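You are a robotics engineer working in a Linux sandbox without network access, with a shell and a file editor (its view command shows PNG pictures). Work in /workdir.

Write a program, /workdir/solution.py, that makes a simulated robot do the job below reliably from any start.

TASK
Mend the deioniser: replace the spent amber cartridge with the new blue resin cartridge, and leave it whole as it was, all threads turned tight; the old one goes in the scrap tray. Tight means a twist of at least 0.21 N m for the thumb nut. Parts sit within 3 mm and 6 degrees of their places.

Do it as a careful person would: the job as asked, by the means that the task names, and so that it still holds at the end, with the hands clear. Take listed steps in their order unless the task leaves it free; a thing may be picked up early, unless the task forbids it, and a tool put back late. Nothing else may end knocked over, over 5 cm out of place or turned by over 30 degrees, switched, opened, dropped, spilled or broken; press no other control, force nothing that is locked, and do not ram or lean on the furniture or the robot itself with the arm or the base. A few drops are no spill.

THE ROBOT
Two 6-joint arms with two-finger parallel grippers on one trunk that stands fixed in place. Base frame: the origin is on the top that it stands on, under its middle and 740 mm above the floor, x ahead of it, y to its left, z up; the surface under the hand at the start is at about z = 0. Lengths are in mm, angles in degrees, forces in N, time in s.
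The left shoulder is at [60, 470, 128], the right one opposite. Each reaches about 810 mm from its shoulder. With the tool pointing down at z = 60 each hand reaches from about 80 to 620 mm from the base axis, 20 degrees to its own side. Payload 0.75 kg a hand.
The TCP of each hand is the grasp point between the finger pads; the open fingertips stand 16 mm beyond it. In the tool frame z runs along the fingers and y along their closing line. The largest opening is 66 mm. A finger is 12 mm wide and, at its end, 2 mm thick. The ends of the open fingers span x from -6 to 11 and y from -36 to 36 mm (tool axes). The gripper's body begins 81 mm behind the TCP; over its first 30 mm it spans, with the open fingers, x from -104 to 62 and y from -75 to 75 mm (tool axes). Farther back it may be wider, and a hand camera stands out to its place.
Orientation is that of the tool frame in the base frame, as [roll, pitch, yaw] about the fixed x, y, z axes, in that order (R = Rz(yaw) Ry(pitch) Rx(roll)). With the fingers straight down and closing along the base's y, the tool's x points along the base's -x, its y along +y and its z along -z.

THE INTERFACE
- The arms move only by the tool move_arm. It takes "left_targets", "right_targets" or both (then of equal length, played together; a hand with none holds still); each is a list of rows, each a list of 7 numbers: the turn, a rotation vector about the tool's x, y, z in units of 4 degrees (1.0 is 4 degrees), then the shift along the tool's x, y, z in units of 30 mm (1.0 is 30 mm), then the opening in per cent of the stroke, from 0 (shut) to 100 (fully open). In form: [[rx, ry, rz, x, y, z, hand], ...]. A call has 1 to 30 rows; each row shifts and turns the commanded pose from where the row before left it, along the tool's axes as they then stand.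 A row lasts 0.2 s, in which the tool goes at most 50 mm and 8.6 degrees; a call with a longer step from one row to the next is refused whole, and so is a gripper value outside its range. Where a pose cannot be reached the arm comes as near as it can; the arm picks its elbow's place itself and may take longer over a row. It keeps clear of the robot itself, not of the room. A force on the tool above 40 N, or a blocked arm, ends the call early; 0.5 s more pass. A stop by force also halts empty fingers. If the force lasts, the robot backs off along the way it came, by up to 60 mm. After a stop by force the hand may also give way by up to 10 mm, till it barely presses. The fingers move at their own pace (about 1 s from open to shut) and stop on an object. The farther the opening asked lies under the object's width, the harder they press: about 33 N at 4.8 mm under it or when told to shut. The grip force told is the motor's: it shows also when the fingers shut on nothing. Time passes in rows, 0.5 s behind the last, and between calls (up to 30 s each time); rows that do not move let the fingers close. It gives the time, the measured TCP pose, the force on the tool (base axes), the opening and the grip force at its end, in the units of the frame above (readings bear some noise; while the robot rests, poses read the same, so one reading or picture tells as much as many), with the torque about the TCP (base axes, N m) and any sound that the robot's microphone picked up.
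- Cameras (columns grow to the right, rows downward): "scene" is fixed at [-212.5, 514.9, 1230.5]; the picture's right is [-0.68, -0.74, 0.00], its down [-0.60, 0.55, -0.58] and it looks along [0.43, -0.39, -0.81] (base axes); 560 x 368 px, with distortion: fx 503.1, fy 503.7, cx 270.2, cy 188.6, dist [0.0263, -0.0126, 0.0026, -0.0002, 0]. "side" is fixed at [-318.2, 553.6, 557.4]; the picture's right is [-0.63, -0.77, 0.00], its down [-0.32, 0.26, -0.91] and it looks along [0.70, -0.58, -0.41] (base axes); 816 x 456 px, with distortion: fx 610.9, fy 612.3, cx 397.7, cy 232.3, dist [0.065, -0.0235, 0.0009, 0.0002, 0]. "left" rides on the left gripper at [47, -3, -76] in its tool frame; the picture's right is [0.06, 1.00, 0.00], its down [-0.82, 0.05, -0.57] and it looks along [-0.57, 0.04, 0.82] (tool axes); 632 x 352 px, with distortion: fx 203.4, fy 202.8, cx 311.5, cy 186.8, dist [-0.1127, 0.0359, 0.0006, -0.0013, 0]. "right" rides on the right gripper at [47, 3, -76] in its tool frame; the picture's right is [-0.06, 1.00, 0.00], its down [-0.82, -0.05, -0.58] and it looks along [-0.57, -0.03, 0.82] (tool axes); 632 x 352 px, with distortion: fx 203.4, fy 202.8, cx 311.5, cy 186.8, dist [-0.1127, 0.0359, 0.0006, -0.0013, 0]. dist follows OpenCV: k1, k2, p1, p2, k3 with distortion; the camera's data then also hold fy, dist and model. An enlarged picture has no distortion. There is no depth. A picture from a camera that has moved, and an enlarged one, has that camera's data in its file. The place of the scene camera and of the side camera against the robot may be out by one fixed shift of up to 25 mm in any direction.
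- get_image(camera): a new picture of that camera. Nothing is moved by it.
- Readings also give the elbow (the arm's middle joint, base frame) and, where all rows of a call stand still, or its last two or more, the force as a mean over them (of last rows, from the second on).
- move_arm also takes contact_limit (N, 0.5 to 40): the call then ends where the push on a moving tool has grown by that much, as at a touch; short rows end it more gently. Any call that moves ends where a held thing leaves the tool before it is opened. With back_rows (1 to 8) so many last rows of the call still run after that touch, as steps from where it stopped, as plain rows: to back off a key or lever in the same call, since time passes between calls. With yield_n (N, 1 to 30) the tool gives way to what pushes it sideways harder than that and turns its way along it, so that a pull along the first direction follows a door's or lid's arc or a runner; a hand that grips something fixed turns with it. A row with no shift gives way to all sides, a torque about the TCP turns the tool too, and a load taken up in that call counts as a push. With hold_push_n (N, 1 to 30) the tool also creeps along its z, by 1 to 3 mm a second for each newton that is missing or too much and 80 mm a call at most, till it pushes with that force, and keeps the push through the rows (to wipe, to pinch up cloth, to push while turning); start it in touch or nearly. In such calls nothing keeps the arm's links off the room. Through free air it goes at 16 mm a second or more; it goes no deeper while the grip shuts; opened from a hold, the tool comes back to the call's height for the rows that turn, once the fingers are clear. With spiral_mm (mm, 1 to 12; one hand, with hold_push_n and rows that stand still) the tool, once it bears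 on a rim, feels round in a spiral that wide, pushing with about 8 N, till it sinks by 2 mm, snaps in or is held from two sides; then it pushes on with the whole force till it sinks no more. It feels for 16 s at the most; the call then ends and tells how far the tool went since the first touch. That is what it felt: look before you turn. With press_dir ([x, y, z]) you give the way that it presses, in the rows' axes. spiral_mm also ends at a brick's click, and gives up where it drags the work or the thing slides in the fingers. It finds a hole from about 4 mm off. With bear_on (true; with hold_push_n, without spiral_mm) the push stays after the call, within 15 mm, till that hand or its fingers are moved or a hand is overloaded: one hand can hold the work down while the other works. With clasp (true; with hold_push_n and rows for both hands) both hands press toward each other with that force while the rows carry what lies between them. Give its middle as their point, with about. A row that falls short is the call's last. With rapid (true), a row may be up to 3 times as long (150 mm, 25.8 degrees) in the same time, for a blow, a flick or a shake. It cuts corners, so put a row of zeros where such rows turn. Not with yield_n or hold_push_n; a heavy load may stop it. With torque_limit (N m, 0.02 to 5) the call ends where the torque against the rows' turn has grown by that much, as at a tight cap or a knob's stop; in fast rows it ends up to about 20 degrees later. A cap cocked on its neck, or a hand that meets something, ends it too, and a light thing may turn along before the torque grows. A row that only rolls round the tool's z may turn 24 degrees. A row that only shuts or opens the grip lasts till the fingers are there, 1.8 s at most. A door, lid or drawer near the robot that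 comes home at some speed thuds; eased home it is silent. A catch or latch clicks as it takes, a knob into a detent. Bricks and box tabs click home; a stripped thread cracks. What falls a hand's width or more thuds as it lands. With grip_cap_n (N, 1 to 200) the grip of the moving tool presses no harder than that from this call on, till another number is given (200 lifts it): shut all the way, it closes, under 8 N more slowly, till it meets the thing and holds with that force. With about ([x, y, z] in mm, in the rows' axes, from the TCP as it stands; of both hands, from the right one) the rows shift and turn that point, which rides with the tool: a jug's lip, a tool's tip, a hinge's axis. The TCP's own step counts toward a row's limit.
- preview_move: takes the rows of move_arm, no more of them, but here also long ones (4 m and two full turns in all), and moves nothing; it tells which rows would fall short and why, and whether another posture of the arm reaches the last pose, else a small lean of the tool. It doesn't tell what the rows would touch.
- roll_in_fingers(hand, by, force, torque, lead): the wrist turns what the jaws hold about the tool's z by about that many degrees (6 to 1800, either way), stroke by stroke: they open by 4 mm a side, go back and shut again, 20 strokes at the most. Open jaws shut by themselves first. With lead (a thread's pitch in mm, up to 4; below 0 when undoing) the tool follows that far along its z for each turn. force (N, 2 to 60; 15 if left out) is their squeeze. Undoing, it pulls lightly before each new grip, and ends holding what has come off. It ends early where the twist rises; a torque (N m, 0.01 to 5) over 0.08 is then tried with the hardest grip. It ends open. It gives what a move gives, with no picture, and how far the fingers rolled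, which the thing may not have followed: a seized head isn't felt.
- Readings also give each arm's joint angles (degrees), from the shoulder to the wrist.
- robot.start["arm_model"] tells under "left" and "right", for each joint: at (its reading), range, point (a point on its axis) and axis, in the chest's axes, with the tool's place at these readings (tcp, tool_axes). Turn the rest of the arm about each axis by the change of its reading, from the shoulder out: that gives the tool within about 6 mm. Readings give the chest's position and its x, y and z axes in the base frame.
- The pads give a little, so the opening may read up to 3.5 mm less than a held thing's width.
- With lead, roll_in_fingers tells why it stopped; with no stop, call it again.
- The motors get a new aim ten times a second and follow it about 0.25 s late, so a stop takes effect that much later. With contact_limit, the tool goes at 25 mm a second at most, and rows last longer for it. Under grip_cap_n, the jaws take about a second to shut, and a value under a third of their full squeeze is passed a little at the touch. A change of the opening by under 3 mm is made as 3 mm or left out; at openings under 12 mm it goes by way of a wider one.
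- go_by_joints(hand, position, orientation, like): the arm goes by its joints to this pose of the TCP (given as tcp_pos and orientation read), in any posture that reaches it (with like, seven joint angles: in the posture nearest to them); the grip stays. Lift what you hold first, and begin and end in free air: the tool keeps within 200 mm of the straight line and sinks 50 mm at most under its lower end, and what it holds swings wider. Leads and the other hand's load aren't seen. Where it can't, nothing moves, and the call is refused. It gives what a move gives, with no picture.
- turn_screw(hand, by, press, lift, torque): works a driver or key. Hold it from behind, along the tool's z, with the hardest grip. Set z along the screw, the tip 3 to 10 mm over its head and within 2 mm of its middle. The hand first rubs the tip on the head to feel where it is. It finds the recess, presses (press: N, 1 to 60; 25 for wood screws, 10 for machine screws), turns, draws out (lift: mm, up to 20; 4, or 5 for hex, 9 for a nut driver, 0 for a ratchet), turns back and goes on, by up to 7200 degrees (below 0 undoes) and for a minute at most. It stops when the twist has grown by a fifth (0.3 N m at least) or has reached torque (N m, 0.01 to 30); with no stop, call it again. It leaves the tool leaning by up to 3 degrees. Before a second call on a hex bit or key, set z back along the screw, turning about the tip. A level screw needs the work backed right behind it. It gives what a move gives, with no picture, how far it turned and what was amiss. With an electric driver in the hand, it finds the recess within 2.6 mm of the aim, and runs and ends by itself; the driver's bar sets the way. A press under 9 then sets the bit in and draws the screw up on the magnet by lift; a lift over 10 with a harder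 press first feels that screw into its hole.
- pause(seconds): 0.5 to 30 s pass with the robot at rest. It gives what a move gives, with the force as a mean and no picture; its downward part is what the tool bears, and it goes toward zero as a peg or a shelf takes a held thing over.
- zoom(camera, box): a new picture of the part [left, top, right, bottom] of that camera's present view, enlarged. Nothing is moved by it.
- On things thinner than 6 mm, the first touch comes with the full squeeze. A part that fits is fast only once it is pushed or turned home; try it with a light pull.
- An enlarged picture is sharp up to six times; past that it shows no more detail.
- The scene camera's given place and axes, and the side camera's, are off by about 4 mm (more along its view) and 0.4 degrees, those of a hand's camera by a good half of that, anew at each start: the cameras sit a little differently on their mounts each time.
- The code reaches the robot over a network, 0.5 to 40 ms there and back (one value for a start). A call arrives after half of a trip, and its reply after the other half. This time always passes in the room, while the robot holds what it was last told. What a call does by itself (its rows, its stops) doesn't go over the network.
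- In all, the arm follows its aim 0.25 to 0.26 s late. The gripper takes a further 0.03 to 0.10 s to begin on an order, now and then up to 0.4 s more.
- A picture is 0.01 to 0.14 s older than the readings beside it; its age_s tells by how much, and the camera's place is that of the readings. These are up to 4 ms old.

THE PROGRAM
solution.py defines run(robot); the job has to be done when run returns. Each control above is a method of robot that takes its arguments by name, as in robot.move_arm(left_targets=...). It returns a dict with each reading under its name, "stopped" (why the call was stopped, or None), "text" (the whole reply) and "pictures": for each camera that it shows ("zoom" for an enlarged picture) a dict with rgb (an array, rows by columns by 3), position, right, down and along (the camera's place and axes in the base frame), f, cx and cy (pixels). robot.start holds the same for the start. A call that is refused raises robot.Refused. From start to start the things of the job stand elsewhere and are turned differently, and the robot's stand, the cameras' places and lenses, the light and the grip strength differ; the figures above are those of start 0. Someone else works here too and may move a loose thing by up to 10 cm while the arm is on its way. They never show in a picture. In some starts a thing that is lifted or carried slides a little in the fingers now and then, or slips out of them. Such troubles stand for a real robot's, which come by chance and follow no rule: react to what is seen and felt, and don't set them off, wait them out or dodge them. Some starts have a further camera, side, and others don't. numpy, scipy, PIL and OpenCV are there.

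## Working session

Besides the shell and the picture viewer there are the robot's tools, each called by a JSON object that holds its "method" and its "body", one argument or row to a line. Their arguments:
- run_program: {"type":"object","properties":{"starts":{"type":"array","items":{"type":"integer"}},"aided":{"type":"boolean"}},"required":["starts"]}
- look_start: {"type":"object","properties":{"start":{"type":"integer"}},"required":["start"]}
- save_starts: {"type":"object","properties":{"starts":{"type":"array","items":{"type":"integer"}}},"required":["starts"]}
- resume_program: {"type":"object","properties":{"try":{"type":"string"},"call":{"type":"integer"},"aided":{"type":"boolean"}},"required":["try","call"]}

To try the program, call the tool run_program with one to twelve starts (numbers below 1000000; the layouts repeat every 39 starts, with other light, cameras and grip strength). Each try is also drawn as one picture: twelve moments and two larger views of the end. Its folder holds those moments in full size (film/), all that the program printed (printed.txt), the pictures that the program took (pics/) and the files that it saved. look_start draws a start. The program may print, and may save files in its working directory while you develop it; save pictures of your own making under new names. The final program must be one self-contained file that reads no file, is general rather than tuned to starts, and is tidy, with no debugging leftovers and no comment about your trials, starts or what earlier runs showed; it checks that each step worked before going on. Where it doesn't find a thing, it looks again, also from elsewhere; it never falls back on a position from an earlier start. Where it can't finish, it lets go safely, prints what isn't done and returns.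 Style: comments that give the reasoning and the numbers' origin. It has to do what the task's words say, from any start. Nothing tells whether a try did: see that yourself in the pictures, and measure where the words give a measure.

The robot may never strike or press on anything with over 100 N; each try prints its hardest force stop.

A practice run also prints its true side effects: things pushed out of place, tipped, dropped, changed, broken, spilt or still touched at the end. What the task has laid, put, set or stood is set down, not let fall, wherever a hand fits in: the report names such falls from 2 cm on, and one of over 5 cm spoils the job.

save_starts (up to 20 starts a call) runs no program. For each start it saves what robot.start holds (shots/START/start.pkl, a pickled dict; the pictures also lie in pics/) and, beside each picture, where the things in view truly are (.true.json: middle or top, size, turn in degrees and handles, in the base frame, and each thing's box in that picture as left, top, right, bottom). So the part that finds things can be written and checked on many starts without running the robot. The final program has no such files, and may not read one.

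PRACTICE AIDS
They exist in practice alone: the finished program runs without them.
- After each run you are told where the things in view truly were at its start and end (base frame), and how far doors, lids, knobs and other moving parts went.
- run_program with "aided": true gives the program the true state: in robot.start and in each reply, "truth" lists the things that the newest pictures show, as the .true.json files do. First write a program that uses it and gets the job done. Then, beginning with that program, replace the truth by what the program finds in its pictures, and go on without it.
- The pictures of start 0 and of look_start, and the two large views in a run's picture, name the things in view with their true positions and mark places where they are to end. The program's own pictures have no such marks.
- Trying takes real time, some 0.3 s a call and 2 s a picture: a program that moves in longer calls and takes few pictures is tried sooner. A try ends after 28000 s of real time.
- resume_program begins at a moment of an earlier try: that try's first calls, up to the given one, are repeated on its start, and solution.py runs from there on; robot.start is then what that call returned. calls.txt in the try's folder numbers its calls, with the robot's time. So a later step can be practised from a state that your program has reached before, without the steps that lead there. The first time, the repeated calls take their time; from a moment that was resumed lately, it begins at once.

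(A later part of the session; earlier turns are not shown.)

```bash
cd /workdir; cat src/a_geom.py src/b_vis.py
```

```text
"""Mend the deioniser: swap the spent amber cartridge for the blue one.

The left arm does the whole job. It takes off the thumb nuts, the sleeves and the head and sets them
on free table, moves the seal from the amber cartridge to the blue one (which comes without), stands
the amber one in the scrap tray and the blue one in the cup, and builds the rest up again.

Every place comes from the hand camera: known shapes are fitted to the edges in its pictures. The same
fits calibrate the arm, whose readings are some degrees off. Units are mm, N and N m; angles are in
radians inside, and in degrees where a name or a comment says so. Poses are 4 x 4 matrices.
"""
import itertools
from collections import namedtuple

import cv2
import numpy as np
from numpy.linalg import inv, norm, solve
from scipy.spatial.transform import Rotation


class Trouble(Exception):
    """A step cannot be done."""


# ---------------------------------------------------------------- poses

def rotation(vector):
    return cv2.Rodrigues(np.array(vector, float))[0]


def rotvec(R):
    return Rotation.from_matrix(R).as_rotvec()


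def frame(R=np.eye(3), p=(0, 0, 0)):
    T = np.eye(4)
    T[:3, :3], T[:3, 3] = R, p
    return T


def at(x, y, z=0, yaw=0):
    """An upright pose; yaw in degrees."""
    return frame(rotation([0, 0, np.radians(yaw)]), [x, y, z])


def pitch(degrees):
    return frame(rotation([0, np.radians(degrees), 0]))


def hand_pose(p, yaw, lean=0):
    """Fingers down at p, the camera looking towards yaw; lean swings the fingertips that way (degrees)."""
    return at(*p, yaw) @ pitch(180 - lean)


def heading(T):
    """The yaw of an upright pose or a hand pose, in degrees."""
    return np.degrees(np.arctan2(-T[0, 1], T[1, 1]))


def wrap(degrees):
    return (degrees + 180) % 360 - 180


def apply(T, points):
    return np.asarray(points, float) @ T[:3, :3].T + T[:3, 3]


def unit(v):
    return v / np.maximum(norm(v, axis=-1, keepdims=True), 1e-9)


def gap(A, B):
    """Shift and turn that take B to A, in base axes."""
    return np.r_[A[:3, 3] - B[:3, 3], rotvec(A[:3, :3] @ B[:3, :3].T)]


def nudge(T, step):
    return frame(rotation(step[3:]) @ T[:3, :3], T[:3, 3] + step[:3])


def raised(T, dz):
    return at(0, 0, dz) @ T


def levelled(T):
    """T with its z axis set exactly up, down or level, whichever is nearest."""
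    axis = T[:3, 2]
    rest = unit(axis * ([0, 0, 1] if abs(axis[2]) > .7 else [1, 1, 0]))
    return nudge(T, np.r_[0, 0, 0, unit(np.cross(axis, rest)) * np.arccos(min(1, axis @ rest))])


def twist(step, centre):
    """The motion that turns by step[3:] about centre and shifts by step[:3]."""
    R = rotation(step[3:])
    return frame(R, centre - R @ centre + step[:3])


# ---------------------------------------------------------------- the parts

# Colours are multiples of the table's grey, which takes out the light and the camera's colour cast.
TABLE, BRASS, SLATE, BEIGE, BLACK, WHITE, STEEL, AMBER, BLUE, RED, HOLE = np.array([
    (1, 1, 1), (.95, .68, .18), (.48, .51, .56), (1.1, 1.08, .98), (.27, .27, .27), (1.25, 1.25, 1.25),
    (.85, .85, .87), (1.3, .75, .2), (.35, .45, 1.15), (.85, .22, .18), (.2, .2, .2)])


def can(radius, z0, z1, colour, x=0, y=0):
    return 'can', np.array([x, y, (z0 + z1) / 2]), np.array([radius, radius, (z1 - z0) / 2]), colour


def box(length, width, z0, z1, colour):
    return 'box', np.array([0, 0, (z0 + z1) / 2]), np.array([length / 2, width / 2, (z1 - z0) / 2]), colour


def cartridge(colour):
    return [can(20, 0, 11, WHITE), can(19.95, 11, 59.4, colour), can(20, 59.4, 69.5, WHITE),
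            can(6.95, 69.5, 83.2, WHITE)]


# Outlines as the cameras see them, measured by triangulation; z = 0 is each part's underside.
SHAPES = {
    'base': [box(239.2, 83.9, 1, 22, BEIGE)] + [can(3.9, 22, 133.5, STEEL, x) for x in (-100, 100)]
            + [can(24.15, 22, 32.1, BLACK, x) for x in (-58, 0, 58)],
    'carbon': cartridge(BLACK), 'fine': cartridge(WHITE), 'amber': cartridge(AMBER), 'blue': cartridge(BLUE),
    'seal': [can(13.5, 0, 5, RED)],  # what shows through its bore would mislead, so that is left out
    'head': [box(229.6, 41.6, .4, 16, SLATE)],
    'sleeve': [can(9.8, 0, 9.8, STEEL), can(5.4, 9.7, 9.82, HOLE)],
    'nut': [can(8.5, 0, 5.3, BRASS), can(14.95, 5.3, 16, BRASS), can(4.2, 15.9, 16.02, HOLE)],
    'tray': [box(89, 123, 1, 23, RED), box(73, 139, 1, 23, RED)] + [can(8, 1, 23, RED, x, y) for x in (-36.5, 36.5) for y in (-61.5, 61.5)],
}
# Where each part belongs in the frame of the base: x runs from the carbon to the fine filter cartridge.
HOME = {
    'base': at(0, 0), 'carbon': at(-58, 0, 22), 'fine': at(58, 0, 22), 'amber': at(0, 0, 22), 'blue': at(0, 0, 22),
    'seal 1': at(-58, 0, 92), 'seal': at(0, 0, 92), 'seal 2': at(58, 0, 92), 'head': at(0, 0, 97),
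    'sleeve 1': at(-100, 0, 113), 'sleeve 2': at(100, 0, 113), 'nut 1': at(-100, 0, 123), 'nut 2': at(100, 0, 123),
}
SEAL_ON_CARTRIDGE = [can(13.5, 69.5, 75, RED)]
ROD_TOP, CUP_TOP, SPIGOT_TOP, SHOULDER_OF_CARTRIDGE = 134, 32, 84, 70


def kind(name):
    return name.split()[0]


def shape(name):
    return SHAPES[kind(name)]


def height(name):
    return max(centre[2] + half[2] for _, centre, half, _ in shape(name))


def distance(points, parts):
    """How far each point is from the nearest of parts, a list of (solids, pose); below 0 inside."""
    nearest = np.full(points.shape[:-1], np.inf)
    for solids, T in parts:
        local = apply(inv(T), points)
        for form, centre, half, _ in solids:
            d = abs(local - centre) - half
            if form == 'can':
                d = np.stack([norm((local - centre)[..., :2], axis=-1) - half[0], d[..., 2]], -1)
            nearest = np.minimum(nearest, norm(np.maximum(d, 0), axis=-1) + np.minimum(d.max(-1), 0))
    return nearest


# ---------------------------------------------------------------- seeing

# Brightness, red against green, yellow against blue.
OPPONENT = np.array([[.33, .33, .33], [1, -1, 0], [.5, .5, -1]])
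# One finger as two convex pieces, in tool axes, y counted from its pad: (x, z, (y, y)).
FINGER = [np.array([(x, y, z) for x, z, ys in piece for y in ys], float) for piece in (
    [(8.6, 17.1, (0, 2)), (-1.2, 17.1, (0, 2)), (19, -36, (5, 26)), (19, -55, (6, 26)), (-27, -53, (6.5, 24))],
    [(19, -36, (6, 24)), (27, -42, (6, 25)), (30, -62, (6, 26)), (-27, -53, (6.5, 24)), (-30, -70, (7, 24)),
     (19, -72, (6, 24))])]
# The outline of a fingertip against the table, from its outer flank round to its inner one.
FINGERTIP = np.array([(15, 16.3, -15), (8.6, 1.9, 17.1), (8, -.07, 17.1), (-1.15, -.14, 17.05), (-12.6, 3.06, -14.4)])


class View:
    """A picture with its camera."""

    def __init__(self, picture, grey=None):
        rgb = np.asarray(picture['rgb'], float)
        self.size = np.array(rgb.shape[1::-1])
        axes = np.c_[picture['right'], picture['down'], picture['along']]
        self.pose = frame(Rotation.from_matrix(axes).as_matrix(), picture['position'])
        self.f = np.array([picture['f'], picture.get('fy', picture['f'])])
        self.centre = np.array([picture['cx'], picture['cy']])
        self.lens = np.array(picture.get('dist', [0] * 5), float)
        if grey is None:  # most of what is bright and has no colour is table
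            pixels = rgb.reshape(-1, 3)[::7]
            level = pixels.mean(1)
            plain = (np.ptp(pixels, axis=1) < .25 * level) & (level > np.percentile(level, 55))
            grey = np.median(pixels[plain] if plain.any() else pixels, 0)
        self.grey, self.zoom = grey, 1
        self.image = cv2.GaussianBlur((rgb / grey @ OPPONENT.T).astype(np.float32), (0, 0), .7)
        self.free = np.ones(rgb.shape[:2], np.uint8)

    def project(self, points):
        c = apply(inv(self.pose), points)
        x, y = (np.clip(c[..., i] / np.maximum(c[..., 2], 1e-3), -2.5, 2.5) for i in (0, 1))
        k1, k2, p1, p2, k3 = self.lens
        r = x * x + y * y
        g = 1 + r * (k1 + r * (k2 + r * k3))
        bent = np.stack([x * g + 2 * p1 * x * y + p2 * (r + 2 * x * x), y * g + p1 * (r + 2 * y * y) + 2 * p2 * x * y], -1)
        return bent * self.f + self.centre

    def hide_fingers(self, width):
        """Mask the fingers; the pose must be that in the tool frame."""
        for side, piece in itertools.product((-1, 1), FINGER):
            P = (piece + [0, width / 2, 0]) * [1, side, 1]
            P = np.concatenate([P[:, None] * t + P * (1 - t) for t in (.15, .3, .5)]).reshape(-1, 3)  # the lens bends edges
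            cv2.fillConvexPoly(self.free, cv2.convexHull(np.round(self.project(P)).astype(np.int32)), 0)
        side = 2 * int(.012 * self.f[0]) + 3  # about 1 mm more at the fingertips
        self.free = cv2.erode(self.free, np.ones((side, side), np.uint8))

    def sample(self, uv):
        uv = uv.astype(np.float32)
        return cv2.remap(self.image, uv[..., 0], uv[..., 1], cv2.INTER_LINEAR, borderMode=cv2.BORDER_REPLICATE)

    def sees(self, uv, border=3):
        inside = ((uv > border) & (uv < self.size - 1 - border)).all(-1)
        uv = np.clip(uv, 0, self.size - 1).astype(int)
        return inside & (self.free[uv[..., 1], uv[..., 0]] > 0)


def cast(parts, eye, points):
    """Range and colour of what a ray from eye towards each point meets first."""
    rays = unit(points - eye)
    nearest, colours = np.full(len(points), np.inf), np.tile(TABLE, (len(points), 1))
    for solids, T in parts:
        origin, d = apply(inv(T), eye), rays @ T[:3, :3]
        d = np.where(abs(d) < 1e-9, 1e-9, d)
        for form, centre, half, colour in solids:
            o = origin - centre
            near, far = np.sort([(-half - o) / d, (half - o) / d], 0)
            if form == 'can':
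                a, b = (d[:, :2] ** 2).sum(1), d[:, :2] @ o[:2]
                square = b * b - a * (o[:2] @ o[:2] - half[0] ** 2)
                root = np.sqrt(np.maximum(square, 0))
                wall, leave = (-b - root) / a, np.where(square > 0, (-b + root) / a, -1)
            else:
                wall, leave = near[:, :2].max(1), far[:, :2].min(1)
            t = np.maximum(wall, near[:, 2])
            hit = (t < np.minimum(leave, far[:, 2])) & (t > 0) & (t < nearest)
            nearest[hit] = t[hit]
            colours[hit] = colour * np.where(wall[hit] > near[hit, 2], .8, 1)[:, None]  # walls get less light
    return nearest, colours


def outline(solid, eye, step):
    """Points on a solid's edges and silhouette, and the edge's direction at each."""
    form, centre, half, _ = solid
    points, ways, lines = [], [], []
    if form == 'can':
        a = np.linspace(0, 2 * np.pi, int(np.clip(2 * np.pi * half[0] / step, 12, 72)), endpoint=False)
        for z in (-1, 1):
            points.append(half * np.c_[np.cos(a), np.sin(a), 0 * a + z])
            ways.append(np.c_[-np.sin(a), np.cos(a), 0 * a])
        o = eye - centre
        if norm(o[:2]) > 1.05 * half[0]:
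            for a in np.arctan2(o[1], o[0]) + np.array([-1, 1]) * np.arccos(half[0] / norm(o[:2])):
                lines.append([half * [np.cos(a), np.sin(a), z] for z in (-1, 1)])
    else:
        for k, a, b in itertools.product(range(3), (-1, 1), (-1, 1)):
            lines.append([half * np.roll([end, a, b], k) for end in (-1, 1)])
    for a, b in lines:
        n = int(min(norm(b - a) / step, 60))
        points.append(a + (b - a) * (np.arange(n)[:, None] + .5) / max(n, 1))
        ways.append(np.tile(unit(b - a), (n, 1)))
    return np.concatenate(points) + centre, np.concatenate(ways)


def part_edges(view, parts, others):
    """The edges of parts that the view should show: points, ways along and across, and the step in colour.

    The last array marks edges that the light may turn either way: weak ones, and those of metal and of holes.
    """
    eye = view.pose[:3, 3]
    P, along, either = [], [], []
    for solids, T in parts:
        local = apply(inv(T), eye)
        for solid in solids:
            points, ways = outline(solid, local, 5 * norm(local - solid[1]) / view.f[0])  # every 5 px
            P.append(apply(T, points))
            along.append(ways @ T[:3, :3].T)
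            either.append([any(solid[3] is colour for colour in (BRASS, STEEL, HOLE))] * len(points))
    P, along, either = map(np.concatenate, (P, along, either))
    keep = view.sees(view.project(P)) & ((P - eye) @ view.pose[:3, 2] > 15)
    P, along, either = P[keep], along[keep], either[keep]
    reach, across = norm(P - eye, axis=1), unit(np.cross(along, P - eye))
    wide = 2.5 * reach[:, None] / view.f[0]  # an edge with another within 2.5 px is too blurred to use
    ranges, colours = cast(parts + others, eye, np.concatenate([P + o * across for o in (-wide, -.2, .2, wide)]))
    ranges, colours = ranges.reshape(4, -1), colours.reshape(4, -1, 3) @ OPPONENT.T
    before, step, behind = np.diff(colours, axis=0)
    size = norm(step, axis=1)
    keep = (ranges[1:3].max(0) > reach - 1) & (size > .09) & (norm(before, axis=1) + norm(behind, axis=1) < size / 2)
    return P[keep], along[keep], across[keep], step[keep], (either | (size < .45))[keep]


def finger_edges(view, motion):
    """The same for the two fingertips, which are dark against the table."""
    P, along, inner = [], [], []
    for side in (-1, 1):
        corners = (FINGERTIP + [0, view.width / 2, 0]) * [1, side, 1]
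        for a, b, t in ((1, 0, np.linspace(.05, .9, 20)), (2, 3, np.linspace(.2, .8, 6)), (3, 4, np.linspace(.05, .95, 20))):
            P.append(corners[a] + np.outer(t, corners[b] - corners[a]))
            along.append(np.tile(unit(corners[b] - corners[a]), (len(t), 1)))
            inner.append(np.tile([2, side * (view.width / 2 + 4), 2], (len(t), 1)))
    P, inner = apply(motion, np.concatenate(P)), apply(motion, np.concatenate(inner))
    along = np.concatenate(along) @ motion[:3, :3].T
    across = unit(np.cross(along, P - view.pose[:3, 3]))
    across *= np.sign(((P - inner) * across).sum(1))[:, None]
    keep = view.sees(view.project(P))
    return P[keep], along[keep], across[keep], np.tile([.6, 0, 0], (keep.sum(), 1)), np.zeros(keep.sum(), bool)


def match(view, P, along, across, step, either, reach):
    """Search up to reach px across each edge for its step in colour: normals, offsets and weights."""
    uv = view.project(P)
    tangent = unit(view.project(P + .1 * along) - uv)
    normal = tangent[:, ::-1] * [1, -1]
    normal *= np.sign(((view.project(P + .1 * across) - uv) * normal).sum(1))[:, None]
    offsets = np.arange(-reach - 2, reach + 3.)
    line = uv[:, None] + offsets[:, None] * normal[:, None]
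    colours = sum(view.sample(line + k * tangent[:, None]) for k in (-1.5, 0, 1.5)) / 3
    change = (colours[:, 2:] - colours[:, :-2]) / 2 * view.sees(line[:, 1:-1], 1)[..., None]
    slope = np.where(either[:, None], norm(change, axis=2), np.einsum('ijk,ik->ij', change, unit(step)))
    size, middle = np.where(either, .3, norm(step, axis=1)), slope[:, 1:-1]
    peaks = (middle >= slope[:, :-2]) & (middle > slope[:, 2:])
    merit = np.minimum(middle / (.02 + .1 * size[:, None]), 1.3) * peaks * np.exp(-.7 * (offsets[2:-2] / reach) ** 2)
    best = merit.argmax(1)
    a, b, c = (slope[np.arange(len(P)), best + k] for k in range(3))
    found = (merit.max(1) > 0) & (b > .008 + .035 * size)  # well above the grain
    offset = offsets[best + 2] + .5 * (a - c) / np.minimum(a - 2 * b + c, -1e-6)
    return normal, np.where(found, offset, 0), found * np.clip(b / .07, 0, 1)


class Fit:
    """The small motion about centre that lays edges(view, motion) on the pictures.

    prior is that motion's covariance beforehand, cov afterwards; score is the share of the edge points
    that the pictures bear out. The search narrows from pass to pass and drops what does not agree.
    Reaches and offsets are in pixels of the picture as it is before any enlarging. The outline may look
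    larger or smaller by swell mm; blur does that to a small part, and it must not be taken for range.
    """

    def __init__(self, views, edges, centre, prior, reaches, swell=.01):
        self.step, self.cov, self.score, self.count = np.zeros(6), prior, 0, 0
        self.motion, stiffness = np.eye(4), np.pad(inv(prior), (0, 1))
        stiffness[6, 6] = swell ** -2
        for reach in reaches:
            rows = []
            for view in views:
                P, *rest = edges(view, self.motion)
                if len(P):
                    normal, offset, weight = match(view, P, *rest, round(reach * view.zoom))
                    G = np.stack([((view.project(P + .05 * e) - view.project(P)) * normal).sum(1) / .05 for e in np.eye(3)], 1)
                    out = P - apply(self.motion, centre)
                    grow = (G * out).sum(1) / norm(out, axis=1).mean()
                    rows.append(np.c_[np.c_[G, np.cross(out, G), grow, offset] / view.zoom, weight])
            if not rows:
                self.score = self.count = 0
                return
            rows = np.concatenate(rows)
            J, offset, weight, d = rows[:, :7], rows[:, 7], rows[:, 8], np.zeros(7)
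            for scale in np.geomspace(reach, max(.6, reach / 4), 5):
                w = weight / (1 + ((offset - J @ d) / scale) ** 2) ** 2 / (1.4 + scale) ** 2
                H = J.T @ (J * w[:, None]) + stiffness
                d = solve(H, J.T @ (w * offset) - stiffness[:, :6] @ self.step)
            self.step = np.r_[self.step[:3] + d[:3], rotvec(rotation(d[3:6]) @ rotation(self.step[3:]))]
            agree = (weight > 0) & (abs(offset - J @ d) < 1.1)
            self.motion, self.cov, self.score, self.count = twist(self.step, centre), inv(H)[:6, :6], agree.mean(), agree.sum()


def fit_parts(views, parts, others, centre, prior, reaches, swell=.01):
    return Fit(views, lambda view, motion: part_edges(view, [(solids, motion @ T) for solids, T in parts], others),
               centre, prior, reaches, swell)


def spread(shift, degrees, T=np.eye(4)):
    """Covariance of a small motion, from standard deviations along and about the axes of T."""
    B = np.kron(np.eye(2), T[:3, :3]) * np.r_[shift, np.radians(degrees)]
    return B @ B.T
```

```bash
cd /workdir; cat src/b_wfind.py src/c_arm.py
```

```text
# ---------------------------------------------------------------- searching

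def overhead(view, z, centre, radius, cell):
    """The picture laid on the level plane at z: the grid's points, their colours and which are in sight."""
    steps = np.arange(-radius, radius + cell / 2, cell)
    grid = np.stack(np.meshgrid(steps + centre[0], steps + centre[1], [z], indexing='ij'), -1)[:, :, 0]
    uv = view.project(grid)
    return grid, view.sample(uv), view.sees(uv)


def likeness(colours, colour):
    """1 where the colour is the same, falling to 0; brightness counts little, since shade changes it."""
    wanted, level = OPPONENT @ colour, np.maximum(colours[..., 0], .05)
    hue = norm(colours[..., 1:] / level[..., None] - wanted[1:] / wanted[0], axis=-1)
    return np.exp(-(hue / (.07 + .4 * norm(wanted[1:] / wanted[0]))) ** 2 - (np.log(level / wanted[0]) / .55) ** 2)


def patches(view, parts, others, centre, radius, count):
    """The best few poses on the table at which the biggest solid of each part covers a patch of its colour."""
    marks = [(max(solids, key=lambda solid: solid[2].prod()), T) for solids, T in parts]
    cell = np.clip(marks[0][0][2][1] / 6, 1.5, 4)
    span = int(max(half.max() + norm(apply(T, c)[:2]) for (_, c, half, _), T in marks) / cell) + 4
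    steps = cell * np.arange(-span, span + 1)
    yaws = range(0, 180, 5 if marks[0][0][0] == 'box' or marks[1:] else 30 if abs(marks[0][1][2, 2]) < .7 else 180)
    responses = 0
    for solid, T in marks:
        z, colour = apply(T, solid[1])[2], solid[3]
        grid, colours, seen = overhead(view, z, centre, radius, cell)
        if colour is STEEL:  # steel mirrors the table's grey, so only its edges tell
            like = np.minimum(np.hypot(*np.gradient(colours[..., 0])) / .08, 1)
        else:
            like = likeness(colours, colour)
        seen &= like > .1
        if others:
            seen[seen] = cast(others, view.pose[:3, 3], grid[seen])[0] > norm(grid[seen] - view.pose[:3, 3], axis=1) + 3
        like *= seen
        plan = np.stack(np.meshgrid(steps, steps, [z], indexing='ij'), -1)[:, :, 0]
        d = [distance(plan, [([solid], at(0, 0, 0, yaw) @ T)]) for yaw in yaws]
        kernels = [(k < 0) / (k < 0).sum() - (abs(k / cell - 1.5) < 1.5) / (abs(k / cell - 1.5) < 1.5).sum() for k in d]
        responses = responses + np.array([cv2.filter2D(like.astype(np.float32), -1, kernel) for kernel in kernels])
    response = responses.max(0)
    for _ in range(count):
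        i, j = np.unravel_index(response.argmax(), response.shape)
        if response[i, j] < .05:
            return
        yield at(*grid[i, j, :2], 0, yaws[responses[:, i, j].argmax()])
        response[norm(grid - grid[i, j], axis=-1) < 2 * marks[0][0][2][1]] = 0


class Floor:
    """A map of the table in front of the arm: how far each spot is from anything that is not known."""
    CENTRE, RADIUS, CELL = (300, 190), 400, 4

    def __init__(self, views, known):
        bare = False
        for view in views:
            level, eye = np.maximum(view.image[..., 0], .05), view.pose[:3, 3]
            slope = np.hypot(*np.gradient(cv2.GaussianBlur(np.log(level), (0, 0), .8)))
            plain = (slope < .022) & (norm(view.image[..., 1:], axis=-1) < .1 * level) & (level > .5)  # shadows are soft
            self.grid, _, seen = overhead(view, 0, self.CENTRE, self.RADIUS, self.CELL)
            plain = cv2.remap(plain.astype(np.float32), view.project(self.grid).astype(np.float32), None, cv2.INTER_LINEAR) > .5
            plain &= seen & (norm((self.grid - eye)[..., :2], axis=-1) < .9 * eye[2])  # a flat view blurs too much
            # Plain faces of things are small; only a stretch that is plain 44 mm across counts as table.
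            disc = cv2.getStructuringElement(cv2.MORPH_ELLIPSE, (11, 11))
            bare = bare | cv2.morphologyEx(plain.astype(np.uint8), cv2.MORPH_OPEN, disc)
        bare |= distance(self.grid + [0, 0, 10], known) < 20
        _, labels, stats, _ = cv2.connectedComponentsWithStats(bare)
        bare &= stats[labels, cv2.CC_STAT_AREA] * self.CELL ** 2 > 100 ** 2
        self.field = self.CELL * (cv2.distanceTransform(bare, cv2.DIST_L2, 3) - cv2.distanceTransform(1 - bare, cv2.DIST_L2, 3))

    def room(self, points):
        """The distance from what is not known, below 0 over it."""
        i = np.clip(np.round((points[..., :2] - self.grid[0, 0, :2]) / self.CELL).astype(int), 0, len(self.grid) - 1)
        return self.field[i[..., 0], i[..., 1]]
# ---------------------------------------------------------------- the arm

JOINTS = [0, 1, 3, 4, 5, 6]  # the third of the seven readings is no joint
PADS = np.array([0, 0, 12.])  # where the pads take a small part, in tool axes
ROLL = 160  # the wrist rolls 175 degrees either way; the rest is left for its offset and for corrections
# What the filter estimates, with its spread at the start: the offsets of the six joints, the sag of
# three, the table's height and slope, the tool's offset, a rest that is good only near one pose, and
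# x, y and yaw of the deioniser.
UNKNOWN = np.r_[np.radians([.5, .6, .6, 2.5, 2.5, 2.5, .3, .3, .3]), 1.5, np.radians([.2, .2]),
                .5, .5, 1, np.radians([.3] * 3), .4, .4, .4, np.radians([.12] * 3), 1, 1, .01]
LOCAL, DEVICE = slice(18, 24), slice(24, 27)
# A joint stops short of its aim by its friction; this much the stopping place varies from move to move.
SCATTER = np.radians([.09, .15, .17, .1, .13, .11])


class Arm:
    """The left arm: its true pose from readings and pictures, and moves that allow for sag and friction."""

    def __init__(self, robot):
        self.robot = robot
        model, chest = robot.start['arm_model']['left'], np.array(robot.start['chest position'])
        self.axes = unit(np.array(model['axis'], float)[JOINTS])
        self.points = np.array(model['point'])[JOINTS] + chest
        self.zero, self.limits = np.radians(model['at'])[JOINTS], np.radians(model['range'])[JOINTS]
        self.tool = frame(Rotation.from_matrix(np.transpose(model['tool_axes'])).as_matrix(), model['tcp'] + chest)
        self.shoulder = self.points[1]
        self.state, self.cov, self.origin = np.zeros(len(UNKNOWN)), np.diag(UNKNOWN ** 2), np.eye(4)
        self.mount, self.whole, self.opening = np.eye(4), None, 66
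        # Per joint: how its sag differs from the usual one, and its friction as a multiple of the usual one.
        self.habit = np.tile([0., 1], (6, 1))
        self.habit_cov = np.tile(np.diag([np.radians(.3), .25]) ** 2, (6, 1, 1))
        self.read = None
        self.take(robot.start)
        self.command = self.read

    # -- where it is

    def take(self, reply):
        read = frame(Rotation.from_euler('xyz', reply['left_orientation'], degrees=True).as_matrix(), reply['left_tcp_pos'])
        if self.read is not None:  # what was learnt about one pose fades with the way from it
            moved = gap(read, self.read)
            keep = np.exp(-norm(moved[:3]) / 150 - norm(moved[3:]) / 1.5)
            self.state[LOCAL] *= keep
            self.cov[LOCAL] *= keep
            self.cov[:, LOCAL] *= keep
            self.cov[LOCAL, LOCAL] += np.diag(UNKNOWN[LOCAL] ** 2) * (1 - keep ** 2)
            self.habit_cov[:, 0, 0] += np.radians(norm(moved[:3]) / 800 + norm(moved[3:]) / 12) ** 2 + 1e-7
        self.read, self.reply = read, reply
        self.q = self.solve(read, np.radians(reply['left_joint angles'])[JOINTS], lambda q: self.chain(q)[0])
        self.width, self.torque = reply['left_grip_width'], reply['left_wrist_torque'][2]
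        self.push = reply.get('left_mean force', reply['left_wrist_force'])[2]

    def chain(self, q):
        """Tool pose and Jacobian as the robot reckons them."""
        G, axes, points = np.eye(4), [], []
        for axis, point, angle in zip(self.axes, self.points, q - self.zero):
            axes.append(G[:3, :3] @ axis)
            points.append(apply(G, point))
            R = rotation(axis * angle)
            G = G @ frame(R, point - R @ point)
        T = G @ self.tool
        return T, np.c_[np.cross(axes, T[:3, 3] - np.array(points)), axes].T

    def true(self, q=None, state=None):
        """The tool's true pose at the readings q."""
        q, x = self.q if q is None else q, self.state if state is None else state
        offsets = x[:6].copy()
        offsets[[1, 2, 4]] += x[6:9] * (self.chain(q)[1][2, [1, 2, 4]] + [300, 250, 0]) / 300  # sag goes with the lever
        table = twist(np.r_[0, 0, x[9:12], 0], np.array([280., 200, 0]))
        return nudge(table @ self.chain(q + offsets)[0] @ twist(x[12:18], np.zeros(3)), x[LOCAL])

    def solve(self, T, q, pose):
        for _ in range(30):
            step = solve(self.chain(q)[1], gap(T, pose(q)))
            q = q + step * min(1, .3 / (abs(step).max() + 1e-9))
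            if abs(step).max() < 5e-5:
                return q
        raise Trouble('a place is out of reach')

    def aim(self, T, near=None):
        """The readings at which the tool truly is at T."""
        return self.solve(T, self.q if near is None else near, self.true)

    def bearing(self, p):
        return np.degrees(np.arctan2(p[1] - self.shoulder[1], p[0] - self.shoulder[0]))

    def radius(self, p):
        return norm(np.asarray(p)[..., :2] - self.shoulder[:2], axis=-1)

    def headroom(self, T):
        """How much higher than T the hand can go.

        The wrist lies 201 mm behind the TCP; the arm is 606 mm long up to it and needs some bend.
        """
        wrist = apply(T, [0, 0, -201])
        return np.sqrt(max(598 ** 2 - self.radius(wrist) ** 2, 0)) + self.shoulder[2] - wrist[2]

    def reaches(self, T):
        """Whether T is neither too far nor too near, and within the wrist's ranges.

        The wrist bends by 126 degrees at most. It has to stay bent downwards: straight, it would flip over.
        """
        wrist = apply(T, [0, 0, -201]) - self.shoulder
        rise = np.arctan2(wrist[2], norm(wrist[:2])) - np.arccos(min(1, norm(wrist) / 606))
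        x, y = unit(wrist[:2])
        forearm = np.array([x * np.cos(rise), y * np.cos(rise), np.sin(rise)])
        hinge = np.cross(forearm, T[:3, 2])
        return (self.headroom(T) > 0 and norm(wrist[:2]) > 125 and forearm @ T[:3, 2] > np.cos(np.radians(120))
                and hinge @ [-y, x, 0] > .15 and unit(hinge) @ T[:3, 1] > np.cos(np.radians(ROLL)))

    # -- calibration by pictures

    def anchor(self, T):
        """Start the estimate of the deioniser's place afresh at T."""
        self.origin = T
        self.state[DEVICE] = self.cov[DEVICE] = self.cov[:, DEVICE] = 0
        self.cov = self.loosened(15, 5)

    def loosened(self, shift, degrees):
        """The covariance if the deioniser may have moved by so much."""
        cov = self.cov.copy()
        cov[DEVICE, DEVICE] += np.diag([shift, shift, np.radians(degrees)]) ** 2
        return cov

    def device(self, state=None):
        x, y, yaw = (self.state if state is None else state)[DEVICE]
        return nudge(self.origin, np.array([x, y, 0, 0, 0, yaw]))

    def picture(self, around=None):
        """A view of the hand camera, enlarged about a point in tool axes if one is given."""
        if around is None:
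            view = self.whole = View(self.robot.get_image(camera='left')['pictures']['left'])
        else:
            half = np.array([115, 65])
            self.whole.pose = self.whole.local
            corner = np.clip(self.whole.project(np.array(around, float)) - half, 0, self.whole.size - 2 * half)
            reply = self.robot.zoom(camera='left', box=[int(v) for v in np.r_[corner, corner + 2 * half]])
            view = View(reply['pictures']['zoom'], self.whole.grey)
            view.zoom = view.f[0] / self.whole.f[0]
        view.pose = view.local = self.mount @ inv(self.read) @ view.pose
        view.q, view.width = self.q, self.width
        return view

    def look(self, close=None, whole=True):
        """Views in the base frame: the whole picture, and an enlarged one about the point close."""
        views = [self.picture()] if whole else []
        if close is not None:
            views.append(self.picture(apply(inv(self.true()), close)))
        for view in views:
            view.pose = view.local
            view.hide_fingers(self.width)
        return self.placed(views)

    def placed(self, views):
        for view in views:
            view.pose = self.true(view.q) @ view.local
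        return views

    def calibrate_camera(self):
        """The camera sits up to 5 mm off its place on the hand; the fingertips show by how much."""
        views = []
        for opening in (30, 66):
            self.grip(opening)
            views += [self.picture(), self.picture([0, 0, 0])]
        for view in views:
            view.pose = view.local
        fit = Fit(views, finger_edges, views[0].local[:3, 3], spread([2.5] * 3, [.3] * 3), (14, 9, 5, 3, 2, 2))
        if fit.score > .5:
            self.mount = inv(fit.motion) @ self.mount
        return fit.score > .5

    def sight(self, views, parts, others, reaches, pushed=None):
        """Fit the deioniser, given as parts in its own frame, to views taken at one pose.

        With pushed, a shift on the table, it is taken to have moved by about that much.
        """
        q, start, cov = views[0].q, self.state.copy(), self.cov
        if pushed is not None:
            start[DEVICE], cov = start[DEVICE] + [*pushed, 0], self.loosened(5, 2)
        tool, thing = self.true(q), self.device(start)

        def apparent(state):
            motion = tool @ inv(self.true(q, state)) @ self.device(state) @ inv(thing)
            return gap(motion @ tool, tool)
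        H = np.transpose([apparent(start + 1e-3 * step) / (1e-3 * step.max()) for step in np.diag(UNKNOWN)])
        prior = H @ cov @ H.T
        fit = fit_parts(self.placed(views), [(solids, thing @ T) for solids, T in parts], others, tool[:3, 3], prior, reaches)
        gain = cov @ H.T @ inv(prior)  # a Kalman step shares the fit out between the deioniser's place and the arm's errors
        cov = cov - gain @ (prior - fit.cov) @ gain.T
        fit.estimate = start + gain @ fit.step, (cov + cov.T) / 2
        return fit

    # -- moving

    def usual(self, q):
        """Each joint's usual sag and friction, as lags behind its aim; the shoulder's grow with the reach."""
        r = self.radius(self.chain(q)[0][:3, 3])
        return np.radians([[0, .9 - .0037 * r, 0, .15, 0, 0], [.3, max(.3, .0016 * r), .42, .18, .15, .3]]).T

    def sag(self, q):
        return self.usual(q)[:, 0] + self.habit[:, 0]

    def friction(self, q):
        return self.usual(q)[:, 1] * self.habit[:, 1]

    def play(self, poses, openings=None, **options):
        """Command poses, one a row. The robot takes shifts to 0.1 mm, so the same rounding is kept here."""
        rows, trail = [], [self.command]
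        for T, opening in zip(poses, openings or [self.opening] * len(poses)):
            step = inv(trail[-1]) @ T
            turn, shift = np.round(np.degrees(rotvec(step[:3, :3])), 2), np.round(step[:3, 3], 1)
            rows.append([*turn / 4, *shift / 30, opening / .66])
            trail.append(trail[-1] @ frame(rotation(np.radians(turn)), shift))
        self.take(self.robot.move_arm(left_targets=np.clip(rows, -100, 100).tolist(), **options))
        self.command, self.opening, stopped = trail[-1], opening, self.reply['stopped']
        if stopped:  # the command then lies on the rows' line, as far along as the tool got
            way = [nudge(a, gap(b, a) * t) for a, b in zip(trail, trail[1:]) for t in np.linspace(0, 1, 25)]
            self.command = min(way, key=lambda T: norm(gap(T, self.read) * [1, 1, 1, 100, 100, 100]))
            self.habit_cov[:, 0, 0] += np.radians(.5) ** 2
        return stopped

    def send(self, aims, free=True, ways=None):
        """Command joint aims. After a move through free air, learn from the joints that moved in ways."""
        poses = []
        for T in [self.chain(aim)[0] for aim in aims]:
            last = poses[-1] if poses else self.command
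            step = gap(T, last)
            n = int(max(norm(step[:3]) / 48, np.degrees(norm(step[3:])) / 8.4)) + 1  # a row's limits
            poses += [nudge(last, step * (i + 1) / n) for i in range(n)]
        for i in range(0, len(poses), 30):
            stopped = self.play(poses[i:i + 30])
            if stopped:
                raise Trouble(stopped)
        if free and ways is not None:
            usual = self.usual(self.q)
            for j in np.flatnonzero(ways):
                h, P = np.array([1, ways[j] * usual[j, 1]]), self.habit_cov[j]
                gain = P @ h / (h @ P @ h + SCATTER[j] ** 2)
                self.habit[j] += gain * (aims[-1][j] - self.q[j] - usual[j, 0] - h @ self.habit[j])
                self.habit_cov[j] = P - np.outer(gain, h @ P)

    def follow(self, path, free=True):
        """Go along true poses; each joint is aimed ahead by its sag and, the way it moves, its friction."""
        joints = [self.q]
        for T in path:
            joints.append(self.aim(T, joints[-1]))
        last, joints = joints[-1], np.clip(joints, self.limits[:, 0] + .03, self.limits[:, 1] - .03)
        if (joints[-1] != last).any():
            raise Trouble('a place is out of reach')
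        ways = np.sign(np.diff(joints, axis=0)) * (np.ptp(joints, axis=0) > np.radians(.15))
        aims = [q + self.sag(q) + way * self.friction(q) for q, way in zip(joints[1:], ways)]
        steady = (joints[-1] - joints[max(0, len(joints) - 5)]) * ways[-1] > np.radians(.6)
        self.send(aims, free, ways[-1] * steady)

    def glide(self, T, step=12, free=True):
        """Go straight to T in rows of step mm."""
        start = self.true()
        way = gap(T, start)
        n = int(max(norm(way[:3]) / step, np.degrees(norm(way[3:])) / 6)) + 1
        self.follow([nudge(start, way * (i + 1) / n) for i in range(n)], free)

    def settle(self, T, point, tolerance, yaw_degrees, tries, tilt_degrees=.9):
        """Bring a point of the tool within tolerance of where T has it; needs 8 mm of room to the sides.

        A stuck joint cannot creep, it jumps by 0.3 degrees or so. So those joints that can best mend the
        error back off upwards and come again, while the others are left stuck where they are.
        """
        scale = 1 / np.r_[tolerance, tolerance, 2, np.radians([tilt_degrees, tilt_degrees, yaw_degrees])]
        for _ in range(tries):
            now, J = self.true(), self.chain(self.q)[1]
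            error = scale * np.r_[apply(T, point) - apply(now, point), gap(T, now)[3:]]
            if max(norm(error[:2]), abs(error[2]), norm(error[3:5]), abs(error[5])) < 1:
                return True
            A = scale[:, None] * np.r_[J[:3] + np.cross(J[3:].T, now[:3, :3] @ point).T, J[3:]]

            def plan(chosen):
                step = np.linalg.lstsq(A * chosen, error, rcond=None)[0] * chosen
                return ((error - A @ step) ** 2).sum() + .6 * ((A * SCATTER * chosen) ** 2).sum(), step, chosen
            _, step, chosen = min((plan(np.array(c)) for c in itertools.product((0, 1), repeat=6) if any(c)), key=lambda p: p[0])
            aim, friction = self.q + step + self.sag(self.q), self.friction(self.q) * chosen
            back = (np.radians(.6) + 2 * friction) * chosen
            self.send([aim - back, aim - back, aim + (friction - back) / 2, aim + friction], ways=chosen)
        return False

    def above(self, T, depth):
        """The pose from which a plunge by depth ends at T."""
        q = self.aim(T)
        q[1] += depth / self.chain(q)[1][2, 1]
        return self.true(q)

    def plunge(self, depth, clear=3, force=7):
        """Go down by depth (up, if below 0) or till something holds with about that force; tells how far.

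        Only the shoulder turns. It is about as high as the work, so the way is nearly vertical, and the
        other joints stay stuck and add no error. Its spring gives 0.35 degrees per N m. The first clear
        mm go in one step.
        """
        q, start, way = self.q, self.true()[2, 3], np.sign(depth)
        lever, friction = -self.chain(q)[1][2, 1], self.friction(q)[1]
        aim = q + self.sag(q)
        aim[1] += way * (friction + min(abs(depth), clear) / lever)
        for _ in range(40):
            self.send([aim, aim])
            gone = way * (start - self.true()[2, 3])
            behind = way * (aim[1] - self.q[1] - self.sag(q)[1]) - friction
            if (gone > abs(depth) - .7 or way * self.push > force + 3
                    or behind > friction / 2 + np.radians(.35e-3 * force * lever)):
                break
            aim[1] += way * np.clip(abs(depth) - gone, 1.5, 2.5) / lever
        return gone

    def roll(self, degrees, dz=0, step=24, **options):
        """Turn about the fingers' axis, clockwise seen from above, and go dz along it."""
        n = int(abs(degrees) / step) + 1
        return self.play([self.command @ at(0, 0, dz * (i + 1) / n, degrees * (i + 1) / n) for i in range(n)], **options)

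    def clear_other_hand(self):
        """Move the right hand out to its own side, level, if it is near the left one's work."""
        start = self.robot.start
        way = np.array([0, -400 - start['right_tcp_pos'][1], 0])
        if way[1] < -50:
            n = int(norm(way) / 30) + 1
            shift = Rotation.from_euler('xyz', start['right_orientation'], degrees=True).inv().apply(way) / n / 30
            self.take(self.robot.move_arm(right_targets=[[0, 0, 0, *shift, 100]] * n))

    def relax(self):
        """Aim each joint where it stands, so that the tool neither presses nor springs when it lets go."""
        self.send([self.q + self.sag(self.q)])

    def grip(self, opening, force=None):
        options = {} if force is None else {'grip_cap_n': force}
        self.play([self.command] * 3, [opening] * 3, **options)
        self.habit_cov[1:3, 0, 0] += np.radians(.15) ** 2  # the load may change
```

```bash
cd /workdir; cat src/d_bench.py
```

```text
# ---------------------------------------------------------------- the bench

# The underside of the gripper's body and its rim 30 mm farther back, from the data sheet, and the wrist.
BODY = np.array([(x, y, z) for x in np.linspace(-104, 62, 12) for y in np.linspace(-75, 75, 11) for z in (-81, -111)
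                 if z == -81 or x in (-104, 62) or abs(y) == 75]
                + list(itertools.product((-50, 50), (-50, 0, 50), (-145, -175, -205))))
# Standpoints for the first look (x, y, yaw, lean) at z = 300, over all that stands on the table. Two
# places, since a cartridge seen from straight above hides its colour; the second list is for looking again.
SURVEY = ([(230, 340, -15, -15), (230, 340, -15, 12), (250, 120, 10, 12), (250, 120, 10, -15)],
          [(220, 60, -60, 15), (300, 200, -20, 25), (340, 380, 20, 20), (300, 260, -150, 5)])


def fingers(opening):
    corners = [(piece + [0, opening / 2, 0]) * [1, side, 1] for piece in FINGER for side in (-1, 1)]
    return np.concatenate([(P[:, None] * t + P * (1 - t))[np.triu_indices(len(P))] for P in corners for t in (.3, .7)])


def tips(T):
    """The height of the lowest point of the fingertips, which touch down 18.4 mm beyond the TCP."""
    return apply(T, [(8.6, 0, 18.4), (-1.2, 0, 18.4)])[:, 2].min()


def rim(name, step=12):
    """Points on a part's edges, in its own frame."""
    return np.concatenate([outline(solid, solid[1], step)[0] for solid in shape(name)])


def extent(name, T):
    """The heights of a part's lowest and highest point."""
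    z = apply(T, rim(name, 3))[:, 2]
    return z.min(), z.max()


def middle(name, T):
    return apply(T, [0, 0, height(name) / 2])


def laid(name, T):
    """The pose in which a part turned like T comes to rest on the table, with its middle over the origin."""
    T = levelled(T)
    return at(*-middle(name, T)[:2], -extent(name, T)[0]) @ T


class Bench:
    """What is where, kept up to date by looking, and the ways between."""

    def __init__(self, robot):
        self.arm = Arm(robot)
        self.mounted = {name: T for name, T in HOME.items() if name != 'blue'}  # in the frame of the base
        self.loose = {}  # in the robot's frame
        self.held, self.hold = None, None  # a name, and its pose in the tool frame
        self.floor, self.seal_rides, self.missing = None, False, None

    def pose(self, name):
        if name == self.held:
            return self.arm.true() @ self.hold
        return self.loose[name] if name in self.loose else self.arm.device() @ self.mounted[name]

    def solids(self, name):
        return shape(name) + SEAL_ON_CARTRIDGE * (name == 'blue' and self.seal_rides)

    def parts(self, *without):
        return [(self.solids(name), self.pose(name)) for name in [*self.mounted, *self.loose, self.held] if name not in (None, *without)]

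    # -- finding

    def survey(self):
        """Find the deioniser, the new cartridge and the tray, calibrate the arm and map the free table."""
        arm, views = self.arm, []
        arm.clear_other_hand()
        if not (arm.calibrate_camera() or arm.calibrate_camera()):
            raise Trouble('the hand camera does not show the fingertips')
        for standpoints in SURVEY:
            for x, y, yaw, lean in standpoints:
                self.travel(hand_pose([x, y, 300], yaw, lean))
                views += arm.look()
            fixed = [View(arm.robot.get_image(camera=name)['pictures'][name])
                     for name in ('scene', 'side') if name in arm.robot.start['pictures']]
            if not self.calibrate(self.search('base', views + fixed, Floor.CENTRE, Floor.RADIUS), views):
                continue
            for name in ('blue', 'tray'):
                found = (self.search(name, arm.placed(views), Floor.CENTRE, Floor.RADIUS)
                         or self.search(name, fixed, Floor.CENTRE, Floor.RADIUS))
                if found:
                    self.loose[name] = found[0]
            if len(self.loose) == 2:
                self.floor = Floor(views, self.parts())
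                return
        raise Trouble('the deioniser, the blue cartridge and the tray were not all found')

    def marks(self):
        """The parts by whose colours the deioniser is told from above."""
        names = ('head', 'nut 1', 'nut 2') if 'head' in self.mounted else ('seal 1', 'seal 2')
        return [(shape(name), self.mounted[name]) for name in names if name in self.mounted]

    def assembly(self):
        return [(self.solids(name), T) for name, T in self.mounted.items()]

    def search(self, name, views, centre, radius, rests=(np.eye(4),), least=.5):
        """Poses, the likeliest first, at which a patch of colour and the edges both show a thing in one of rests."""
        whole = name == 'base'
        others = [] if whole else self.parts(name)
        prior = spread([10, 10, 8], [2, 2, 5]) if whole else spread([10, 10, 1], [.5, .5, 10])
        found = []
        for view, rest in itertools.product(views, rests):
            parts = self.assembly() if whole else [(self.solids(name), rest)]
            for place in patches(view, self.marks() if whole else parts, others, centre, radius, 1 if whole else 4):
                if kind(name) in ('blue', 'amber') and rest[2, 2] > .7:  # the colour shows on the wall that faces the camera
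                    place = at(*(place[:2, 3] + 12 * unit(place[:2, 3] - view.pose[:2, 3])))
                if not (whole or self.borne(name, place @ rest)):
                    continue
                for turn in range(0, 360, 180 if whole else 30 if abs(rest[2, 2]) < .7 else 360):
                    T = place @ at(0, 0, 0, turn)
                    fit = fit_parts([view], [(solids, T @ P) for solids, P in parts], others, T[:3, 3], prior, (10, 6, 4, 3))
                    T = at(*(fit.motion @ T)[:2, 3], 0, heading(fit.motion @ T)) @ rest
                    if fit.score > least and fit.count > 12 and (whole or self.borne(name, T)):
                        found.append((fit.count * fit.score, T))
        return [T for _, T in sorted(found, key=lambda item: -item[0])]

    def borne(self, name, T):
        """Whether a part at T is outside of the others, with the table or one of them under it."""
        others, point, low = self.parts(name), middle(name, T), extent(name, T)[0]
        return distance(point, others) > 2 and (low < 5 or distance(np.r_[point[:2], low - 6], others) < 3)

    def calibrate(self, places, views):
        """Look at the deioniser from both sides; its known shape shows how the hand truly stands."""
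        arm = self.arm
        for place in places[:3]:
            arm.anchor(place)
            seen = 0
            for side in (90, -90, 45, -135):
                T = self.viewpoint(apply(arm.device(), [0, 0, 100]), 160, heading(arm.device()) + side)
                self.travel(T)
                views += arm.look()
                seen += self.sight(views[-1:], (16, 10, 6, 3, 3)) if seen else self.regain(views[-1:])
                if seen == 2:
                    return True
        return False

    def viewpoint(self, target, far, yaw):
        """A reachable pose near that yaw, with target in the camera's clear strip, far mm beyond the TCP."""
        def pose(turn, lean):
            # The strip's middle is 11 degrees off the fingers' axis; a held part hides that, but not what is beside it.
            x, y = np.array([.12, .55] if self.held else [.2, 0]) * (far + 76)
            return hand_pose(target, yaw + turn, lean) @ at(x - 47, y, -far)
        options = sorted(itertools.product(range(-180, 180, 20), (12, 0, -12, 24)), key=lambda o: abs(o[0]) + 2 * abs(o[1] - 12))
        for T in itertools.starmap(pose, options):
            if self.reaches(T) and self.clearance(T) > 15:
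                return T
        raise Trouble('there is no place to look from')

    def sight(self, views, reaches=(7, 4, 2, 2)):
        """Bring the arm's calibration and the deioniser's place up to date, if the views show it about as expected.

        It stands free, and turning a nut can drag it. So unless the fit is a clear one, places around are tried too.
        """
        arm, parts, others = self.arm, self.assembly(), self.parts(*self.mounted)
        best = arm.sight(views, parts, others, reaches)
        if best.score < .72:
            fit = max((arm.sight(views, parts, others, (12, 7, 4, 2, 2), pushed) for pushed in itertools.product((0, -6, 6), repeat=2)),
                      key=lambda fit: fit.score * fit.count)
            if fit.score * fit.count > 1.15 * best.score * best.count:
                best = fit
        if best.score > .55 and best.count > 60:
            arm.state, arm.cov = best.estimate
            arm.placed(views)
            return True
        return False

    def regain(self, views):
        """Find the deioniser afresh, near where it was thought to be."""
        before = self.arm.device()
        for T in self.search('base', views[:1], before[:2, 3], 130):
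            self.arm.anchor(T)
            if self.sight(views, (16, 10, 6, 3, 3)):
                return True
        self.arm.anchor(before)
        return False

    def examine(self, name, views, shift, degrees, reaches=(9, 6, 4, 2, 2), farther=()):
        """The pose at which the views show a part, given how far it may be from the expected one; or None.

        Unless the first fit is a clear one, the fit is also started from the poses farther.
        """
        prior, others = spread(shift, degrees, self.arm.true() if name == self.held else np.eye(4)), self.parts(name)
        best, merit = None, 0
        for i, T in enumerate([self.pose(name), *farther]):
            fit = fit_parts(views, [(self.solids(name), T)], others, middle(name, T), prior, reaches, .25)
            if fit.score > .5 and fit.count > 12 and fit.score * fit.count > merit:
                best, merit = fit.motion @ T, fit.score * fit.count * 1.1  # a later one has to be clearly better
                if i == 0 and fit.score > .62:
                    break
        return best

    # -- getting about

    def clearance(self, T, opening=66, ignore=()):
        """How far the hand at T, with what it holds, is from the things on the table."""
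        points = [BODY, fingers(opening)] + ([apply(self.hold, rim(self.held))] if self.held else [])
        points = apply(T, np.concatenate(points))
        nearest = distance(points, self.parts(self.held, *ignore)).min()
        if self.floor:  # what is not known is taken to rise like the instruction board: by 1.9 to 1, up to 240
            high = points[(points[:, 2] > 60) | (np.arange(len(points)) < len(BODY))]
            nearest = min(nearest, np.maximum(self.floor.room(high) + high[:, 2] / 1.9, high[:, 2] - 240).min())
        return nearest

    def posture(self, T):
        """Place, tilt and the wrist's roll of a hand pose. Ways run straight in these, so never past the roll's end."""
        tilt = unit(np.cross([0, 0, -1], T[:3, 2])) * np.arccos(min(1, -T[2, 2]))
        return np.r_[T[:3, 3], tilt, wrap(heading(frame(rotation(-tilt)) @ T) - self.arm.bearing(T[:3, 3]))]

    def reaches(self, T):
        return self.arm.reaches(T) and abs(self.posture(T)[6]) < ROLL

    def posed(self, posture, z):
        """The hand's pose with that posture at the height z, or as high as the arm reaches there."""
        T = nudge(hand_pose([*posture[:2], z], posture[6] + self.arm.bearing(posture)), np.r_[0, 0, 0, posture[3:6]])
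        return raised(T, min(0, self.arm.headroom(T)))

    def lowest(self, posture, least):
        """The height, from least upwards, at which the hand clears everything by 20 mm, or else by as much as it can."""
        rooms = []
        for z in least + np.arange(0, 300, 15):
            T = self.posed(posture, z)
            room = self.clearance(T, self.arm.width) if self.floor else 20
            if self.held:
                room = min(room, extent(self.held, T @ self.hold)[0] + 5)
            if room >= 20:
                return z
            rooms.append((room, -z))
        if max(rooms)[0] < 3:
            raise Trouble('there is no free way for the hand')
        return -max(rooms)[1]

    def travel(self, T):
        """Go to T over what is in the way. A part is carried low, so that it has not far to fall."""
        arm = self.arm
        a, b = self.posture(arm.true()), self.posture(T)
        d, nearest = b - a, min(180, arm.radius(a), arm.radius(b))  # keep off the arm's own foot
        stations = np.linspace(a, b, int(max(norm(d[:2]) / 30, np.degrees(norm(d[3:6])) / 5, abs(d[6]) / 7)) + 2)
        for c in stations[1:-1]:
            c[:2] = arm.shoulder[:2] + (c[:2] - arm.shoulder[:2]) * max(1, nearest / arm.radius(c))
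            c[2] = self.lowest(c, (min if self.held else max)(a[2], b[2]))
        z = stations[:, 2]
        z[:] = np.minimum(np.maximum.accumulate(z), np.maximum.accumulate(z[::-1])[::-1])  # no dips on the way
        path = []
        for p, q in zip(stations, stations[1:]):  # up before a step across, down after it
            levels = np.linspace(p[2], q[2], int(abs(q[2] - p[2]) / 30 + 1.95))
            path += [self.posed(p, z) for z in levels[1:]] + [self.posed(q, q[2])] if q[2] > p[2] else [self.posed(q, z) for z in levels]
        arm.follow(path)
```

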